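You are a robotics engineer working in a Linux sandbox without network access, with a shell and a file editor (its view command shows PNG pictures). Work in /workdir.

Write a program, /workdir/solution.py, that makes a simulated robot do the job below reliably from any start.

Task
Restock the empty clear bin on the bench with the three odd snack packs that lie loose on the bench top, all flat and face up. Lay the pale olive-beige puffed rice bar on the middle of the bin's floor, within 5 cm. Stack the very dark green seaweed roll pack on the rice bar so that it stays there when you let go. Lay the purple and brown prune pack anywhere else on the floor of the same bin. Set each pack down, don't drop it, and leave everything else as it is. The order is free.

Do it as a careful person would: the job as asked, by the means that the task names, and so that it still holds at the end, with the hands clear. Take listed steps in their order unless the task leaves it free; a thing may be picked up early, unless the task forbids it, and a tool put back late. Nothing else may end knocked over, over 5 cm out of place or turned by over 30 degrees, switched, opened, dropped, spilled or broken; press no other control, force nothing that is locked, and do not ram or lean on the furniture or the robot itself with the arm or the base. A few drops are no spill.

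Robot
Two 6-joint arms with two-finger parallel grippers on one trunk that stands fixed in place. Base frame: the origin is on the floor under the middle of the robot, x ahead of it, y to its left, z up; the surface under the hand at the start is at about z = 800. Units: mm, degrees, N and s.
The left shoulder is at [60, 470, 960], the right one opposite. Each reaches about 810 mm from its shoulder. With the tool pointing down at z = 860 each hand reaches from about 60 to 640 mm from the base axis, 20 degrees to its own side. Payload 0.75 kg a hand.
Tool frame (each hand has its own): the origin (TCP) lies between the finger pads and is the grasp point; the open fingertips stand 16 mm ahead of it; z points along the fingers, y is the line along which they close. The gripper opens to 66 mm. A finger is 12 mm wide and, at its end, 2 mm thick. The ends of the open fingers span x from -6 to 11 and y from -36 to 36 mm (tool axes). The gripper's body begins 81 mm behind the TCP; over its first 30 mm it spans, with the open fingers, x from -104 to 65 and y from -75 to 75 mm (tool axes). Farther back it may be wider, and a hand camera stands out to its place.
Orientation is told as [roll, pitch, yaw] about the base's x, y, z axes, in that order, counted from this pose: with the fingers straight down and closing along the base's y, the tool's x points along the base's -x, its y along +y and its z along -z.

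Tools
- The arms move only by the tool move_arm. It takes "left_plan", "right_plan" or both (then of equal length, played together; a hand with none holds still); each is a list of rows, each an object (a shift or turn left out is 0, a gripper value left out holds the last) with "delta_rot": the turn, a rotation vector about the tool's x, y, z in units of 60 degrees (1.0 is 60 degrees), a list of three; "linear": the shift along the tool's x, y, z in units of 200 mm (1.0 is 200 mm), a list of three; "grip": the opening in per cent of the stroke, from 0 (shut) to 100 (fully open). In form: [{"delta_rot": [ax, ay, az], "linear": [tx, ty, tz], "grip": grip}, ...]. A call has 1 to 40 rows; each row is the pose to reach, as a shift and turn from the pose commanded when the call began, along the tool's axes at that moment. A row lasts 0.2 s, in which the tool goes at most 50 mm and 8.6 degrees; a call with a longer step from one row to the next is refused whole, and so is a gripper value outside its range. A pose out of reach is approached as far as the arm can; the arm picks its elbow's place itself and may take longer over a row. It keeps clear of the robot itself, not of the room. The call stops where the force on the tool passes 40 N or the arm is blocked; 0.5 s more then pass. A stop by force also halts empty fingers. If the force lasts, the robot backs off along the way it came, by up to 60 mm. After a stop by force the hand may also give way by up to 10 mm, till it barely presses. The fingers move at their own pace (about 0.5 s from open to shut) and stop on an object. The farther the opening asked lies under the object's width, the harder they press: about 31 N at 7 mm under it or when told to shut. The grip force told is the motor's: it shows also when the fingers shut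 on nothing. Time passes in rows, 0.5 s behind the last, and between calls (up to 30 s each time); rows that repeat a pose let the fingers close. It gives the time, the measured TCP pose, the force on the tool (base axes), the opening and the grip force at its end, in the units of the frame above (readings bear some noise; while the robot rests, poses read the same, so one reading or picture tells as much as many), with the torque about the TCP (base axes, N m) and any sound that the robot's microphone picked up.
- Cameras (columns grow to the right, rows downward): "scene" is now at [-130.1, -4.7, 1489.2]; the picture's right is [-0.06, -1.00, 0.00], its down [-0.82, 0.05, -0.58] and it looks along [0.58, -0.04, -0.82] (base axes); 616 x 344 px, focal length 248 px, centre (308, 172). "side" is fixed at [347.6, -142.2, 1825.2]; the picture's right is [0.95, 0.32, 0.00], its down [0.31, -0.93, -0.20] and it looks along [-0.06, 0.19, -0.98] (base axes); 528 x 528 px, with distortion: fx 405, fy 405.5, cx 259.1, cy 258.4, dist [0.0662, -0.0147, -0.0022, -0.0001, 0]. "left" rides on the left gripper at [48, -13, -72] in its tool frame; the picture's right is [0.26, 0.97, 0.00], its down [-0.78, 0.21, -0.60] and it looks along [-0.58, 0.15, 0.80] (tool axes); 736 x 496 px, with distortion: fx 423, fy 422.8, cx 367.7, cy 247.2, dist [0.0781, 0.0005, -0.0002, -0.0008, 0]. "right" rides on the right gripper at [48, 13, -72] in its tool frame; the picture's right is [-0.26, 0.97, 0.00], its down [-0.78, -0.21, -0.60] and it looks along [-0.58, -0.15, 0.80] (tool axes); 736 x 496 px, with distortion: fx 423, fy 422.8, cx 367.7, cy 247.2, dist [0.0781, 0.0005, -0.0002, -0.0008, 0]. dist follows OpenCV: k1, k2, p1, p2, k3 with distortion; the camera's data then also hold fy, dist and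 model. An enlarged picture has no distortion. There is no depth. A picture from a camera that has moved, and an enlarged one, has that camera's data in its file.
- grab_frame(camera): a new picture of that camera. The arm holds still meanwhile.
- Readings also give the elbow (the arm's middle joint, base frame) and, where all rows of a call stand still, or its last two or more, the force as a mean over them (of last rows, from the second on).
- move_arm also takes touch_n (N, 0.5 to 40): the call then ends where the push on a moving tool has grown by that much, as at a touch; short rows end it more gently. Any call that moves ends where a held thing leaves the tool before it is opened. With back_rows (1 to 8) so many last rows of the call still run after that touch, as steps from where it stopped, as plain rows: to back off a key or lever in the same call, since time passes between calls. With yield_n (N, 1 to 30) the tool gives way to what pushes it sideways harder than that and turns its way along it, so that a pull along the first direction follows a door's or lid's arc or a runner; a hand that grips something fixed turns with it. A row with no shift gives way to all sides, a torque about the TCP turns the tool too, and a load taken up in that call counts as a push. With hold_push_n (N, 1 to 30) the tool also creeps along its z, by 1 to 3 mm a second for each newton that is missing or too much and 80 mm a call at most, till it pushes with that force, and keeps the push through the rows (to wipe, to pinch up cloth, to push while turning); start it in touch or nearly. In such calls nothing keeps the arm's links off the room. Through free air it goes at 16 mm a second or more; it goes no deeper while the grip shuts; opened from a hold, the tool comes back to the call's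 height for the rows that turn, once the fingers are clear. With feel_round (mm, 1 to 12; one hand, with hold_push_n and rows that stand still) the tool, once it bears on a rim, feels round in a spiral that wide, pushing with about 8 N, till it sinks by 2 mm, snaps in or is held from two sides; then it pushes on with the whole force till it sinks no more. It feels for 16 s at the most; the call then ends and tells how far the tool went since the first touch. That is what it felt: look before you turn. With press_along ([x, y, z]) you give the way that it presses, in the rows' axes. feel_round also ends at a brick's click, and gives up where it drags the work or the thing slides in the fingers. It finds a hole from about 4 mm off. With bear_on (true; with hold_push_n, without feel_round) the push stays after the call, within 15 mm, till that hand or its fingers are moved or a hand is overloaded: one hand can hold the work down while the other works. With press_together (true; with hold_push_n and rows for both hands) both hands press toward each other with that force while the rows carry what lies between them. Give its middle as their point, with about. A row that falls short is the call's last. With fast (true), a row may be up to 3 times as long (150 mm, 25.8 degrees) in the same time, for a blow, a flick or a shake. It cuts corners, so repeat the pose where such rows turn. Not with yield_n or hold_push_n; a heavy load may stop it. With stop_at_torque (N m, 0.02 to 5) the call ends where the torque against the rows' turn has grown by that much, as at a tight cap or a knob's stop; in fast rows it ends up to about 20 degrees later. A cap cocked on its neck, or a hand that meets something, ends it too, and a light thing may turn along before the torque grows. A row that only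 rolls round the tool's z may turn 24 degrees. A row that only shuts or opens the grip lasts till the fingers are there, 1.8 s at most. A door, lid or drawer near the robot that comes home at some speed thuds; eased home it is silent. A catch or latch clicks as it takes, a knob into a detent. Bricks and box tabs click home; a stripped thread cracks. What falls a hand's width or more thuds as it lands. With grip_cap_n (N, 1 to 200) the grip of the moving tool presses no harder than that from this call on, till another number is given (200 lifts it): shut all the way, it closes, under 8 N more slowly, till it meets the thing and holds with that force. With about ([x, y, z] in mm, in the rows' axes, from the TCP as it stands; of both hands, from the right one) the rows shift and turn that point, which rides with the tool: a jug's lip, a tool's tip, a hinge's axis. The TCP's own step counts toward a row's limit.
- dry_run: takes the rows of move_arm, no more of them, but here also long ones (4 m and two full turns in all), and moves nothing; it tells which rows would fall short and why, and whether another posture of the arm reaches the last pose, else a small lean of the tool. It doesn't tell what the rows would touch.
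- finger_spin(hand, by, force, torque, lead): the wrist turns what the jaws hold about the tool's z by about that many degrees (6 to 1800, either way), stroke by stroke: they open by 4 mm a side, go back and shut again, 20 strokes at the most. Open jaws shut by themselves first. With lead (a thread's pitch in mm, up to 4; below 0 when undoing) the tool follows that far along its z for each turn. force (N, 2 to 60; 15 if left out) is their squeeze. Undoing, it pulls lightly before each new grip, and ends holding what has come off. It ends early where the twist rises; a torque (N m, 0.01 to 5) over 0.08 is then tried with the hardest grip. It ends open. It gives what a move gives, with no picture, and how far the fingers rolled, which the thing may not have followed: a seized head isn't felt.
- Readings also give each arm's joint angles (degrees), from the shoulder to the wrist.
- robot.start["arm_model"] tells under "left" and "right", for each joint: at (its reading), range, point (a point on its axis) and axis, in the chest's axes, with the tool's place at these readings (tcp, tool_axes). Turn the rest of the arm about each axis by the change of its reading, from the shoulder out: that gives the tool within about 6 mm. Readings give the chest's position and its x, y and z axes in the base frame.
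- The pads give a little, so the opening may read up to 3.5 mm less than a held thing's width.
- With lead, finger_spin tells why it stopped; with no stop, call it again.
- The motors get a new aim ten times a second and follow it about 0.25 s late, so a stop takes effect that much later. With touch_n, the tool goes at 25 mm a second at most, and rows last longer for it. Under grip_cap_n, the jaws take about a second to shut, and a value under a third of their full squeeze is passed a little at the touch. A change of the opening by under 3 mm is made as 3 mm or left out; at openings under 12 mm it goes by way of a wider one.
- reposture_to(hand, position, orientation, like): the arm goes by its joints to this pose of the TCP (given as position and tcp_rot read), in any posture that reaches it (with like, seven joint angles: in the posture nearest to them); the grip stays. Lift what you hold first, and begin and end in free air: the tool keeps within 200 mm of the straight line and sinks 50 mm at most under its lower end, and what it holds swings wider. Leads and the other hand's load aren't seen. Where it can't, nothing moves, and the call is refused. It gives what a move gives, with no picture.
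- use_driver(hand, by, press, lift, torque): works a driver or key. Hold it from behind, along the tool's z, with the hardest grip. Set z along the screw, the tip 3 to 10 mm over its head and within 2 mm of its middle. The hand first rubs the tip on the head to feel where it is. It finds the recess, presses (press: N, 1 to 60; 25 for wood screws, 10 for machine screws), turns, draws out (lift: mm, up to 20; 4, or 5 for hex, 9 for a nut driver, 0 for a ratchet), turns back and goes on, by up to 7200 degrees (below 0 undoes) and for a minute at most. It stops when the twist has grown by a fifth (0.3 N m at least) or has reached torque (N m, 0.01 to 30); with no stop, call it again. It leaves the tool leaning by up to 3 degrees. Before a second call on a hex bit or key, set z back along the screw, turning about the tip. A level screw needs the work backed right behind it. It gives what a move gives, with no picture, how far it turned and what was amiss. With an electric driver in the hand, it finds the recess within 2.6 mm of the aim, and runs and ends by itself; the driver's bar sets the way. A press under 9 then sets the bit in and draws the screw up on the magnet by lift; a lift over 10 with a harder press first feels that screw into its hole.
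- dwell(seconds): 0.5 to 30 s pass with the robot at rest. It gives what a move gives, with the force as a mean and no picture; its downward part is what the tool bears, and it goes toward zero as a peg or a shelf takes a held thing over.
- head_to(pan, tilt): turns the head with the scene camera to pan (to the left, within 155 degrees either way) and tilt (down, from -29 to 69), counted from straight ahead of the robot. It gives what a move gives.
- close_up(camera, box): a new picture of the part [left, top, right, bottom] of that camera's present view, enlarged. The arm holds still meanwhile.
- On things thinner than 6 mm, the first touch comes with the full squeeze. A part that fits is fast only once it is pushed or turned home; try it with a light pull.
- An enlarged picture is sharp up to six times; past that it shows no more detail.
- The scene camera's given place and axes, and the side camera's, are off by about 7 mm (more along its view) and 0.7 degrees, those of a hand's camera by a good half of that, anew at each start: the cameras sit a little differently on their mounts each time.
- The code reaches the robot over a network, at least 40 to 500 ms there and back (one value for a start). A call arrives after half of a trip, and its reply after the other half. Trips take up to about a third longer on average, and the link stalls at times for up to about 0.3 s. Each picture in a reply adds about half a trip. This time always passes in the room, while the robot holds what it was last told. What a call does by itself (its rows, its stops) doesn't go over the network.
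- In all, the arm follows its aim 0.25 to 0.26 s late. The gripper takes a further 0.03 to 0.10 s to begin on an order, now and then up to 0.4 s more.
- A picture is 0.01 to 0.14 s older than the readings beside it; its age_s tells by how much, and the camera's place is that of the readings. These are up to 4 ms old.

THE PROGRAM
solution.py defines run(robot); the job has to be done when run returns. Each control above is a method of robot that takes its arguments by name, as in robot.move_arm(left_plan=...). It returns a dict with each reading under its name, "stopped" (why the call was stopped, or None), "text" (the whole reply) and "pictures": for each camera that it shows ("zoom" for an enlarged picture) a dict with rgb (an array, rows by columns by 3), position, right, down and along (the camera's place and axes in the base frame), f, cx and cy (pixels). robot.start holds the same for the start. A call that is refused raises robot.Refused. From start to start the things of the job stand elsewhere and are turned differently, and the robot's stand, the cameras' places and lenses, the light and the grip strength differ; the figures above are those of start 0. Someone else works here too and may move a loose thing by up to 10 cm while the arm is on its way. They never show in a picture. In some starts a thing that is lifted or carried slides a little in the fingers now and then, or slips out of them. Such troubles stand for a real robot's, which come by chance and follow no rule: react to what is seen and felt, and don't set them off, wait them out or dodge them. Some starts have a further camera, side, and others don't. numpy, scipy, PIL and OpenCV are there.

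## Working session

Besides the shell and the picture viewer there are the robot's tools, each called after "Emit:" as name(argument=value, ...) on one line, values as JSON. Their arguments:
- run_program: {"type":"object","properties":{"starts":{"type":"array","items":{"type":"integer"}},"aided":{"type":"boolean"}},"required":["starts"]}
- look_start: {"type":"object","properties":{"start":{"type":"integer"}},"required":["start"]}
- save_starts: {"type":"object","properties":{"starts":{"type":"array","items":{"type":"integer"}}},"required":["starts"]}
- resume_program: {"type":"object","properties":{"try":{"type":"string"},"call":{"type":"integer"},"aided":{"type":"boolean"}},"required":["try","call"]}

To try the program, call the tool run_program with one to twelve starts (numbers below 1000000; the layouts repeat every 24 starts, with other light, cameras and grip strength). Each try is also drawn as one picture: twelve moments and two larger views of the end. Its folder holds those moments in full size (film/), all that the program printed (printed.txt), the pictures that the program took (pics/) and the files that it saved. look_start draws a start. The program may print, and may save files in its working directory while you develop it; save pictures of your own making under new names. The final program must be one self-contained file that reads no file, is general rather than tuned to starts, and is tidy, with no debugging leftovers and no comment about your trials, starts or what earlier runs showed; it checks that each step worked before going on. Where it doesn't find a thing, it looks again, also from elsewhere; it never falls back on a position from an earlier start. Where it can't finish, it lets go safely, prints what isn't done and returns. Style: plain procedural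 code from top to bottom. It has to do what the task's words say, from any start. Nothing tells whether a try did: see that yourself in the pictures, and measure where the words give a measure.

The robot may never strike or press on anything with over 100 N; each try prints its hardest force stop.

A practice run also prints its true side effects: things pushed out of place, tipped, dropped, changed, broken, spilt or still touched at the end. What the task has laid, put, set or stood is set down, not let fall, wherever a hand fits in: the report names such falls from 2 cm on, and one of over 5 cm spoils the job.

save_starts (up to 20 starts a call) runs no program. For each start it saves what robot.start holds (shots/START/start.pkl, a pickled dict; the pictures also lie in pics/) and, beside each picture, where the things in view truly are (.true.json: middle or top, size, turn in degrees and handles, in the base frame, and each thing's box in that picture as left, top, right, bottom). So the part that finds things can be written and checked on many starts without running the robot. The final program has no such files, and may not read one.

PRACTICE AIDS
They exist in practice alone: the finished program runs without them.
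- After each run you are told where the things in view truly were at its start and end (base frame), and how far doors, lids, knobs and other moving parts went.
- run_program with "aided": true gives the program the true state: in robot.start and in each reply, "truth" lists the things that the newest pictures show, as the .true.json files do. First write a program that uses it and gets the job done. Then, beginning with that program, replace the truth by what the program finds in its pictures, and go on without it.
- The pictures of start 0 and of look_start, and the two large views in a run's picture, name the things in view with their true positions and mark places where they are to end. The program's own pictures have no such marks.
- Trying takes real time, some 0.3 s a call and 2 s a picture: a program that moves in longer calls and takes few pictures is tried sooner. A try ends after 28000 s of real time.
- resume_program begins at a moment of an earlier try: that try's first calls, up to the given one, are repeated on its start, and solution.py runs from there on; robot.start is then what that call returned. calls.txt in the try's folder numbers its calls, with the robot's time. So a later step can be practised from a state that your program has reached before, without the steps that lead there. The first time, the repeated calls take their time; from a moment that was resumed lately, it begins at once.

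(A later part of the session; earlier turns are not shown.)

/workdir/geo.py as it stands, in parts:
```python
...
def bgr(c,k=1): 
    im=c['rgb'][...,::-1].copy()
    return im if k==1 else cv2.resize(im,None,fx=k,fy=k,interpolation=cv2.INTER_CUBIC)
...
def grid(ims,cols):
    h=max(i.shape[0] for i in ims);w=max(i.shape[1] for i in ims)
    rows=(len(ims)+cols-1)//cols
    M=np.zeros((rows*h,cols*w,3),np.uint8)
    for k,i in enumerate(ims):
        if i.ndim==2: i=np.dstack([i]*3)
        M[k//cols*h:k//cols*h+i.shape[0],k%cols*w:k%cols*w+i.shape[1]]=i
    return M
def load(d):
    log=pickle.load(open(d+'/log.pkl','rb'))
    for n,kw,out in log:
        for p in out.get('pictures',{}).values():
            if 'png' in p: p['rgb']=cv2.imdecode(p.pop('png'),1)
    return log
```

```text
truly, at the end (base frame, mm): puffed rice bar middle [317.0, 325.0, 814.0], turned -27.0 degrees; egg yolk cake bin top [413.0, 115.0, 804.0], turned -77.0 degrees; seaweed roll pack middle [362.0, -144.0, 811.0], turned 129.0 degrees; prune pack middle [373.0, -266.0, 811.0], turned 14.0 degrees; bayberry sachet middle [617.0, 499.0, 880.0], turned 61.0 degrees; bayberry sachet middle [590.0, 388.0, 849.0], turned 173.0 degrees; bayberry sachet middle [639.0, 516.0, 897.0], turned -92.0 degrees; bayberry sachet middle [613.0, 484.0, 846.0], turned -149.0 degrees; bayberry sachet middle [603.0, 383.0, 825.0], turned -91.0 degrees; bayberry sachet middle [652.0, 396.0, 888.0], turned 150.0 degrees; bayberry sachet middle [674.0, 500.0, 905.0], turned -74.0 degrees; bayberry sachet middle [651.0, 501.0, 858.0], turned 82.0 degrees; bayberry sachet middle [619.0, 502.0, 813.0], turned 68.0 degrees; paper bag middle [640.0, -450.0, 890.0]; bayberry sachet middle [654.0, 383.0, 848.0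], turned 100.0 degrees; bayberry sachet middle [636.0, 401.0, 814.0], turned -144.0 degrees
truly, parts that move: bayberry key slides from 0 (shut) to 2 (open) mm: -0 at the start, -0 to -0 on the way, -0 at the end; egg cake key slides from 0 (shut) to 2 (open) mm: -0 at the start, -0 to -0 on the way, -0 at the end; cracker key slides from 0 (shut) to 2 (open) mm: -0 at the start, -0 to -0 on the way, -0 at the end; ginger key slides from 0 (shut) to 2 (open) mm: -0 at the start, -0 to -0 on the way, -0 at the end; tare key slides from 0 (shut) to 2 (open) mm: -0 at the start, -0 to -0 on the way, -0 at the end; wafer key slides from 0 (shut) to 2 (open) mm: -0 at the start, -0 to -0 on the way, -0 at the end; print key slides from 0 (shut) to 2 (open) mm: -0 at the start, -0 to -0 on the way, -0 at the end; top middle bench drawer slides from 0 (shut) to 400 (open) mm: 0 at the start, 0 to 0 on the way, 0 at the end
{'rice': (317.0, 325.0, 814.0, -27.0, 0), 'bin': (413.0, 115.0, 13.0), 'seaweed': (362.0, -144.0, 811.0, 129.0, 0), 'prune': (373.0, -266.0, 811.0, 14.0, 0)}
rice 46.20386920243062 [317. 325. 860.   0.   0. -27.]
seaweed 62.385193622244174 [ 362. -144.  857.    0.    0.  -51.]
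prune 167.02828109898988 [ 363. -268.  856.    0.   15.   14.]

start 2: the program ran to its end; ended at 59 s after 45 calls; force stops 0; side effects: none; picture: runs/007_start2/film.png
truly, at the start (base frame, mm): puffed rice bar middle [524.0, 249.0, 814.0], turned -77.0 degrees; egg yolk cake bin top [450.0, 50.0, 804.0], turned -90.0 degrees; seaweed roll pack middle [492.0, -226.0, 811.0], turned 73.0 degrees; prune pack middle [311.0, -171.0, 811.0], turned -54.0 degrees; egg yolk cake bin middle [449.0, 50.0, 862.0], turned -90.0 degrees; egg cake key middle [671.0, 157.0, 880.0], slid to -0.0 (shut 0.0, open 2.0); bayberry key middle [671.0, 115.0, 880.0], slid to -0.0 (shut 0.0, open 2.0); ginger key middle [671.0, 199.0, 880.0], slid to -0.0 (shut 0.0, open 2.0); cracker key middle [671.0, 73.0, 880.0], slid to -0.0 (shut 0.0, open 2.0); wafer key middle [671.0, 241.0, 880.0], slid to -0.0 (shut 0.0, open 2.0); tare key middle [671.0, 31.0, 880.0], slid to -0.0 (shut 0.0, open 2.0); bayberry sachet middle [590.0, 388.0, 849.0], turned 173.0 degrees; print key middle [671.0, -11.0, 880.0], slid to -0.0 (shut 0.0, open 2.0); bayberry sachet middle [603.0, 383.0, 825.0], turned -91.0 degrees; bayberry sachet middle [652.0, 395.0, 888.0], turned 150.0 degrees; bayberry sachet middle [654.0, 383.0, 848.0], turned 100.0 degrees
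truly, at the end (base frame, mm): puffed rice bar middle [524.0, 249.0, 814.0], turned -77.0 degrees; egg yolk cake bin top [450.0, 50.0, 804.0], turned -90.0 degrees; seaweed roll pack middle [492.0, -226.0, 811.0], turned 73.0 degrees; prune pack middle [311.0, -171.0, 811.0], turned -54.0 degrees; bayberry sachet middle [617.0, 499.0, 880.0], turned 61.0 degrees; bayberry sachet middle [590.0, 388.0, 849.0], turned 173.0 degrees; bayberry sachet middle [639.0, 516.0, 897.0], turned -92.0 degrees; bayberry sachet middle [613.0, 484.0, 846.0], turned -149.0 degrees; bayberry sachet middle [603.0, 383.0, 825.0], turned -91.0 degrees; bayberry sachet middle [652.0, 395.0, 888.0], turned 150.0 degrees; paper bag middle [640.0, -450.0, 890.0]; bayberry sachet middle [674.0, 500.0, 905.0], turned -74.0 degrees; bayberry sachet middle [620.0, 502.0, 813.0], turned 68.0 degrees; bayberry sachet middle [654.0, 383.0, 848.0], turned 100.0 degrees; bayberry sachet middle [637.0, 401.0, 814.0], turned -144.0 degrees; bayberry sachet middle [694.0, 388.0, 909.0], turned -176.0 degrees
truly, parts that move: egg cake key slides from 0 (shut) to 2 (open) mm: -0 at the start, -0 to -0 on the way, -0 at the end; bayberry key slides from 0 (shut) to 2 (open) mm: -0 at the start, -0 to -0 on the way, -0 at the end; ginger key slides from 0 (shut) to 2 (open) mm: -0 at the start, -0 to -0 on the way, -0 at the end; cracker key slides from 0 (shut) to 2 (open) mm: -0 at the start, -0 to -0 on the way, -0 at the end; wafer key slides from 0 (shut) to 2 (open) mm: -0 at the start, -0 to -0 on the way, -0 at the end; tare key slides from 0 (shut) to 2 (open) mm: -0 at the start, -0 to -0 on the way, -0 at the end; print key slides from 0 (shut) to 2 (open) mm: -0 at the start, -0 to -0 on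 the way, -0 at the end
{'rice': (524.0, 249.0, 814.0, -77.0, 0), 'bin': (450.0, 50.0, 0.0), 'seaweed': (492.0, -226.0, 811.0, 73.0, 0), 'prune': (311.0, -171.0, 811.0, -54.0, 0)}
rice 26.416617675796918 [524. 249. 860.   0.   0. 103.]
seaweed 71.35104574774203 [ 489. -235.  856.    0.   15.   73.]
prune 25.22562652969619 [ 305. -163.  856.    0.   15.  -54.]

start 10: the program ran to its end; ended at 58 s after 45 calls; force stops 0; side effects: none; picture: runs/007_start10/film.png
truly, at the start (base frame, mm): puffed rice bar middle [265.0, 318.0, 814.0], turned 162.0 degrees; egg yolk cake bin top [392.0, 79.0, 804.0], turned 90.0 degrees; seaweed roll pack middle [346.0, -141.0, 811.0], turned -85.0 degrees; prune pack middle [320.0, -281.0, 811.0], turned -112.0 degrees; egg yolk cake bin middle [394.0, 79.0, 862.0], turned 90.0 degrees; bayberry sachet middle [565.0, -187.0, 812.0], turned -86.0 degrees; egg cake pack middle [556.0, -288.0, 819.0], turned -93.0 degrees; print key middle [621.0, -61.0, 880.0], slid to -0.0 (shut 0.0, open 2.0); returns tray middle [600.0, -245.0, 815.0], turned -90.0 degrees; tare key middle [621.0, -19.0, 880.0], slid to -0.0 (shut 0.0, open 2.0); cracker key middle [621.0, 23.0, 880.0], slid to -0.0 (shut 0.0, open 2.0); ginger key middle [621.0, 149.0, 880.0], slid to -0.0 (shut 0.0, open 2.0); egg cake key middle [621.0, 107.0, 880.0], slid to -0.0 (shut 0.0, open 2.0); soda cracker pack middle [645.0, -290.0, 816.0], turned -88.0 degrees; wafer key middle [621.0, 191.0, 880.0], slid to -0.0 (shut 0.0, open 2.0); bayberry key middle [621.0, 65.0, 880.0], slid to -0.0 (shut 0.0, open 2.0)
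truly, at the end (base frame, mm): puffed rice bar middle [265.0, 318.0, 814.0], turned 162.0 degrees; egg yolk cake bin top [392.0, 79.0, 804.0], turned 90.0 degrees; seaweed roll pack middle [346.0, -141.0, 811.0], turned -85.0 degrees; prune pack middle [320.0, -281.0, 811.0], turned -112.0 degrees; bayberry sachet middle [567.0, 449.0, 880.0], turned 61.0 degrees; bayberry sachet middle [589.0, 466.0, 897.0], turned -92.0 degrees; bayberry sachet middle [563.0, 434.0, 846.0], turned -149.0 degrees; bayberry sachet middle [540.0, 338.0, 849.0], turned 173.0 degrees; bayberry sachet middle [624.0, 450.0, 905.0], turned -74.0 degrees; bayberry sachet middle [601.0, 451.0, 858.0], turned 82.0 degrees; paper bag middle [590.0, -500.0, 890.0]; bayberry sachet middle [602.0, 345.0, 888.0], turned 150.0 degrees; bayberry sachet middle [553.0, 333.0, 825.0], turned -91.0 degrees; bayberry sachet middle [657.0, 467.0, 905.0], turned 88.0 degrees; bayberry sachet middle [604.0, 333.0, 848.0], turned 100.0 degrees; bayberry sachet middle [587.0, 351.0, 814.0], turned -144.0 degrees
truly, parts that move: print key slides from 0 (shut) to 2 (open) mm: -0 at the start, -0 to -0 on the way, -0 at the end; tare key slides from 0 (shut) to 2 (open) mm: -0 at the start, -0 to -0 on the way, -0 at the end; cracker key slides from 0 (shut) to 2 (open) mm: -0 at the start, -0 to -0 on the way, -0 at the end; ginger key slides from 0 (shut) to 2 (open) mm: -0 at the start, -0 to -0 on the way, -0 at the end; egg cake key slides from 0 (shut) to 2 (open) mm: -0 at the start, -0 to -0 on the way, -0 at the end; wafer key slides from 0 (shut) to 2 (open) mm: -0 at the start, -0 to -0 on the way, -0 at the end; bayberry key slides from 0 (shut) to 2 (open) mm: -0 at the start, -0 to -0 on the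 way, -0 at the end; top middle bench drawer slides from 0 (shut) to 400 (open) mm: 0 at the start, 0 to 0 on the way, 0 at the end
{'rice': (265.0, 318.0, 814.0, 162.0, 0), 'bin': (392.0, 79.0, 180.0), 'seaweed': (346.0, -141.0, 811.0, -85.0, 0), 'prune': (320.0, -281.0, 811.0, -112.0, 0)}
rice 52.26853546771669 [265. 318. 860.   0.   0. -18.]
seaweed 48.208457715687196 [ 346. -141.  857.    0.    0.   95.]
prune 165.71039186663106 [ 313. -299.  852.    0.   30.   68.]

start 14: the program ran to its end; ended at 51 s after 45 calls; force stops 0; side effects: none; picture: runs/007_start14/film.png
truly, at the start (base frame, mm): puffed rice bar middle [372.0, 195.0, 814.0], turned -55.0 degrees; egg yolk cake bin top [408.0, -56.0, 804.0], turned 92.0 degrees; seaweed roll pack middle [496.0, -334.0, 811.0], turned -103.0 degrees; prune pack middle [352.0, -380.0, 811.0], turned 53.0 degrees; egg yolk cake bin middle [409.0, -56.0, 862.0], turned 92.0 degrees; egg cake pack middle [606.0, -338.0, 819.0], turned -93.0 degrees; bayberry key middle [671.0, 15.0, 880.0], slid to -0.0 (shut 0.0, open 2.0); cracker key middle [671.0, -27.0, 880.0], slid to -0.0 (shut 0.0, open 2.0); bayberry sachet middle [615.0, -237.0, 812.0], turned -86.0 degrees; egg cake key middle [671.0, 57.0, 880.0], slid to -0.0 (shut 0.0, open 2.0); tare key middle [671.0, -69.0, 880.0], slid to -0.0 (shut 0.0, open 2.0); ginger key middle [671.0, 99.0, 880.0], slid to -0.0 (shut 0.0, open 2.0); print key middle [671.0, -111.0, 880.0], slid to -0.0 (shut 0.0, open 2.0); wafer key middle [671.0, 141.0, 880.0], slid to -0.0 (shut 0.0, open 2.0); returns tray middle [650.0, -295.0, 815.0], turned -90.0 degrees
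truly, at the end (base frame, mm): puffed rice bar middle [372.0, 195.0, 814.0], turned -55.0 degrees; egg yolk cake bin top [408.0, -56.0, 804.0], turned 92.0 degrees; seaweed roll pack middle [496.0, -334.0, 811.0], turned -103.0 degrees; prune pack middle [352.0, -380.0, 811.0], turned 53.0 degrees; bayberry sachet middle [617.0, 399.0, 880.0], turned 61.0 degrees; bayberry sachet middle [639.0, 416.0, 897.0], turned -92.0 degrees; bayberry sachet middle [613.0, 384.0, 846.0], turned -149.0 degrees; bayberry sachet middle [590.0, 288.0, 849.0], turned 173.0 degrees; bayberry sachet middle [674.0, 400.0, 905.0], turned -74.0 degrees; bayberry sachet middle [651.0, 401.0, 858.0], turned 82.0 degrees; bayberry sachet middle [620.0, 402.0, 813.0], turned 68.0 degrees; paper bag middle [640.0, -550.0, 890.0]; bayberry sachet middle [603.0, 283.0, 825.0], turned -91.0 degrees; bayberry sachet middle [652.0, 295.0, 888.0], turned 150.0 degrees; egg cake pack middle [606.0, -338.0, 819.0], turned -93.0 degrees; bayberry sachet middle [707.0, 417.0, 905.0], turned 88.0 degrees
truly, parts that move: bayberry key slides from 0 (shut) to 2 (open) mm: -0 at the start, -0 to -0 on the way, -0 at the end; cracker key slides from 0 (shut) to 2 (open) mm: -0 at the start, -0 to -0 on the way, -0 at the end; egg cake key slides from 0 (shut) to 2 (open) mm: -0 at the start, -0 to -0 on the way, -0 at the end; tare key slides from 0 (shut) to 2 (open) mm: -0 at the start, -0 to -0 on the way, -0 at the end; ginger key slides from 0 (shut) to 2 (open) mm: -0 at the start, -0 to -0 on the way, -0 at the end; print key slides from 0 (shut) to 2 (open) mm: -0 at the start, -0 to -0 on the way, -0 at the end; wafer key slides from 0 (shut) to 2 (open) mm: -0 at the start, -0 to -0 on the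 way, -0 at the end; top middle bench drawer slides from 0 (shut) to 400 (open) mm: 0 at the start, 0 to 0 on the way, 0 at the end
{'rice': (372.0, 195.0, 814.0, -55.0, 0), 'bin': (408.0, -56.0, 182.0), 'seaweed': (496.0, -334.0, 811.0, -103.0, 0), 'prune': (352.0, -380.0, 811.0, 53.0, 0)}
rice 68.96653306966296 [372. 195. 860.   0.   0. -55.]
seaweed 64.289308549266 [ 494. -344.  856.    0.   15.   77.]
prune 180.55009759645333 [ 341. -395.  852.    0.   30.   53.]

start 18: the program ran to its end; ended at 51 s after 45 calls; force stops 0; side effects: none; picture: runs/007_start18/film.png
truly, at the start (base frame, mm): puffed rice bar middle [333.0, 266.0, 814.0], turned 50.0 degrees; egg yolk cake bin top [400.0, 50.0, 804.0], turned -90.0 degrees; seaweed roll pack middle [391.0, -147.0, 811.0], turned 141.0 degrees; prune pack middle [251.0, -138.0, 811.0], turned -94.0 degrees; egg yolk cake bin middle [399.0, 50.0, 862.0], turned -90.0 degrees; bayberry key middle [621.0, 115.0, 880.0], slid to -0.0 (shut 0.0, open 2.0); egg cake key middle [621.0, 157.0, 880.0], slid to -0.0 (shut 0.0, open 2.0); cracker key middle [621.0, 73.0, 880.0], slid to -0.0 (shut 0.0, open 2.0); ginger key middle [621.0, 199.0, 880.0], slid to -0.0 (shut 0.0, open 2.0); egg cake pack middle [556.0, -238.0, 819.0], turned -93.0 degrees; tare key middle [621.0, 31.0, 880.0], slid to -0.0 (shut 0.0, open 2.0); bayberry sachet middle [565.0, -137.0, 812.0], turned -86.0 degrees; wafer key middle [621.0, 241.0, 880.0], slid to -0.0 (shut 0.0, open 2.0); print key middle [621.0, -11.0, 880.0], slid to -0.0 (shut 0.0, open 2.0); returns tray middle [600.0, -195.0, 815.0], turned -90.0 degrees; bayberry sachet middle [540.0, 388.0, 849.0], turned 173.0 degrees
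truly, at the end (base frame, mm): puffed rice bar middle [333.0, 266.0, 814.0], turned 50.0 degrees; egg yolk cake bin top [400.0, 50.0, 804.0], turned -90.0 degrees; seaweed roll pack middle [391.0, -147.0, 811.0], turned 141.0 degrees; prune pack middle [251.0, -138.0, 811.0], turned -94.0 degrees; bayberry sachet middle [567.0, 499.0, 880.0], turned 61.0 degrees; bayberry sachet middle [540.0, 388.0, 849.0], turned 173.0 degrees; bayberry sachet middle [589.0, 516.0, 897.0], turned -92.0 degrees; bayberry sachet middle [563.0, 484.0, 846.0], turned -149.0 degrees; bayberry sachet middle [602.0, 395.0, 888.0], turned 150.0 degrees; bayberry sachet middle [553.0, 383.0, 825.0], turned -91.0 degrees; bayberry sachet middle [624.0, 500.0, 905.0], turned -74.0 degrees; bayberry sachet middle [601.0, 501.0, 858.0], turned 82.0 degrees; paper bag middle [590.0, -450.0, 890.0]; bayberry sachet middle [604.0, 383.0, 848.0], turned 100.0 degrees; bayberry sachet middle [644.0, 388.0, 909.0], turned -176.0 degrees; bayberry sachet middle [657.0, 517.0, 905.0], turned 88.0 degrees
truly, parts that move: bayberry key slides from 0 (shut) to 2 (open) mm: -0 at the start, -0 to -0 on the way, -0 at the end; egg cake key slides from 0 (shut) to 2 (open) mm: -0 at the start, -0 to -0 on the way, -0 at the end; cracker key slides from 0 (shut) to 2 (open) mm: -0 at the start, -0 to -0 on the way, -0 at the end; ginger key slides from 0 (shut) to 2 (open) mm: -0 at the start, -0 to -0 on the way, -0 at the end; tare key slides from 0 (shut) to 2 (open) mm: -0 at the start, -0 to -0 on the way, -0 at the end; wafer key slides from 0 (shut) to 2 (open) mm: -0 at the start, -0 to -0 on the way, -0 at the end; print key slides from 0 (shut) to 2 (open) mm: -0 at the start, -0 to -0 on the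 way, -0 at the end; top middle bench drawer slides from 0 (shut) to 400 (open) mm: 0 at the start, 0 to 0 on the way, 0 at the end
{'rice': (333.0, 266.0, 814.0, 50.0, 0), 'bin': (400.0, 50.0, 0.0), 'seaweed': (391.0, -147.0, 811.0, 141.0, 0), 'prune': (251.0, -138.0, 811.0, -94.0, 0)}
rice 41.47125042810568 [333. 266. 860.   0.   0.  50.]
seaweed 51.021850396031596 [ 406. -159.  852.    0.   30.  141.]
prune 84.5569677629389 [ 250. -157.  852.    0.   30.   86.]

start 22: the program ran to its end; ended at 55 s after 45 calls; force stops 0; side effects: none; picture: runs/007_start22/film.png
truly, at the start (base frame, mm): puffed rice bar middle [284.0, 210.0, 814.0], turned -106.0 degrees; egg yolk cake bin top [400.0, 0.0, 804.0], turned -90.0 degrees; seaweed roll pack middle [406.0, -304.0, 811.0], turned 10.0 degrees; prune pack middle [267.0, -304.0, 811.0], turned 41.0 degrees; egg yolk cake bin middle [398.0, 0.0, 862.0], turned -90.0 degrees; cracker key middle [621.0, 23.0, 880.0], slid to -0.0 (shut 0.0, open 2.0); tare key middle [621.0, -19.0, 880.0], slid to -0.0 (shut 0.0, open 2.0); bayberry key middle [621.0, 65.0, 880.0], slid to -0.0 (shut 0.0, open 2.0); print key middle [621.0, -61.0, 880.0], slid to -0.0 (shut 0.0, open 2.0); egg cake key middle [621.0, 107.0, 880.0], slid to -0.0 (shut 0.0, open 2.0); ginger key middle [621.0, 149.0, 880.0], slid to -0.0 (shut 0.0, open 2.0); egg cake pack middle [556.0, -288.0, 819.0], turned -93.0 degrees; bayberry sachet middle [565.0, -187.0, 812.0], turned -86.0 degrees; wafer key middle [621.0, 191.0, 880.0], slid to -0.0 (shut 0.0, open 2.0); returns tray middle [600.0, -245.0, 815.0], turned -90.0 degrees; soda cracker pack middle [645.0, -290.0, 816.0], turned -88.0 degrees
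truly, at the end (base frame, mm): puffed rice bar middle [284.0, 210.0, 814.0], turned -106.0 degrees; egg yolk cake bin top [400.0, 0.0, 804.0], turned -90.0 degrees; seaweed roll pack middle [406.0, -304.0, 811.0], turned 10.0 degrees; prune pack middle [267.0, -304.0, 811.0], turned 41.0 degrees; bayberry sachet middle [567.0, 449.0, 880.0], turned 61.0 degrees; bayberry sachet middle [589.0, 466.0, 897.0], turned -92.0 degrees; bayberry sachet middle [563.0, 434.0, 846.0], turned -149.0 degrees; bayberry sachet middle [540.0, 338.0, 849.0], turned 173.0 degrees; bayberry sachet middle [624.0, 450.0, 905.0], turned -74.0 degrees; paper bag middle [590.0, -500.0, 890.0]; bayberry sachet middle [602.0, 345.0, 888.0], turned 150.0 degrees; bayberry sachet middle [553.0, 333.0, 825.0], turned -91.0 degrees; bayberry sachet middle [657.0, 467.0, 905.0], turned 88.0 degrees; bayberry sachet middle [604.0, 333.0, 848.0], turned 100.0 degrees; bayberry sachet middle [644.0, 338.0, 909.0], turned -176.0 degrees; egg cake pack middle [556.0, -288.0, 819.0], turned -93.0 degrees
truly, parts that move: cracker key slides from 0 (shut) to 2 (open) mm: -0 at the start, -0 to -0 on the way, -0 at the end; tare key slides from 0 (shut) to 2 (open) mm: -0 at the start, -0 to -0 on the way, -0 at the end; bayberry key slides from 0 (shut) to 2 (open) mm: -0 at the start, -0 to -0 on the way, -0 at the end; print key slides from 0 (shut) to 2 (open) mm: -0 at the start, -0 to -0 on the way, -0 at the end; egg cake key slides from 0 (shut) to 2 (open) mm: -0 at the start, -0 to -0 on the way, -0 at the end; ginger key slides from 0 (shut) to 2 (open) mm: -0 at the start, -0 to -0 on the way, -0 at the end; wafer key slides from 0 (shut) to 2 (open) mm: -0 at the start, -0 to -0 on the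 way, -0 at the end; top middle bench drawer slides from 0 (shut) to 400 (open) mm: 0 at the start, 0 to 0 on the way, 0 at the end
{'rice': (284.0, 210.0, 814.0, -106.0, 0), 'bin': (400.0, 0.0, 0.0), 'seaweed': (406.0, -304.0, 811.0, 10.0, 0), 'prune': (267.0, -304.0, 811.0, 41.0, 0)}
rice 31.24241184302799 [284. 210. 860.   0.   0.  74.]
seaweed 118.78456521695959 [ 396. -306.  856.    0.   15.   10.]
prune 119.25296720465484 [ 267. -304.  857.    0.    0.   41.]
```

```bash
cd /workdir; cat > t1.py <<'E'
from geo import *
ims=[];hs=[]
for s in[19,3,8,13,20,23,7,2,10,14,18,22]:
    log=load(f'runs/007_start{s}')
    zs=[o['pictures']['zoom'] for n,k,o in log if n=='close_up']
    ims.append(bgr(zs[2]))
    hp=[list(o['pictures'].values())[0] for n,k,o in log if n=='grab_frame' and k['camera']!='scene']
    hs+=[cv2.resize(bgr(hp[i]),None,fx=.42,fy=.42,interpolation=cv2.INTER_AREA) for i in(0,2,3,5,6,8)]
cv2.imwrite('my/a.png',grid(ims,3));cv2.imwrite('my/b.png',grid(hs[:48],6))
E
python3 t1.py
```

```text
(no output)
```

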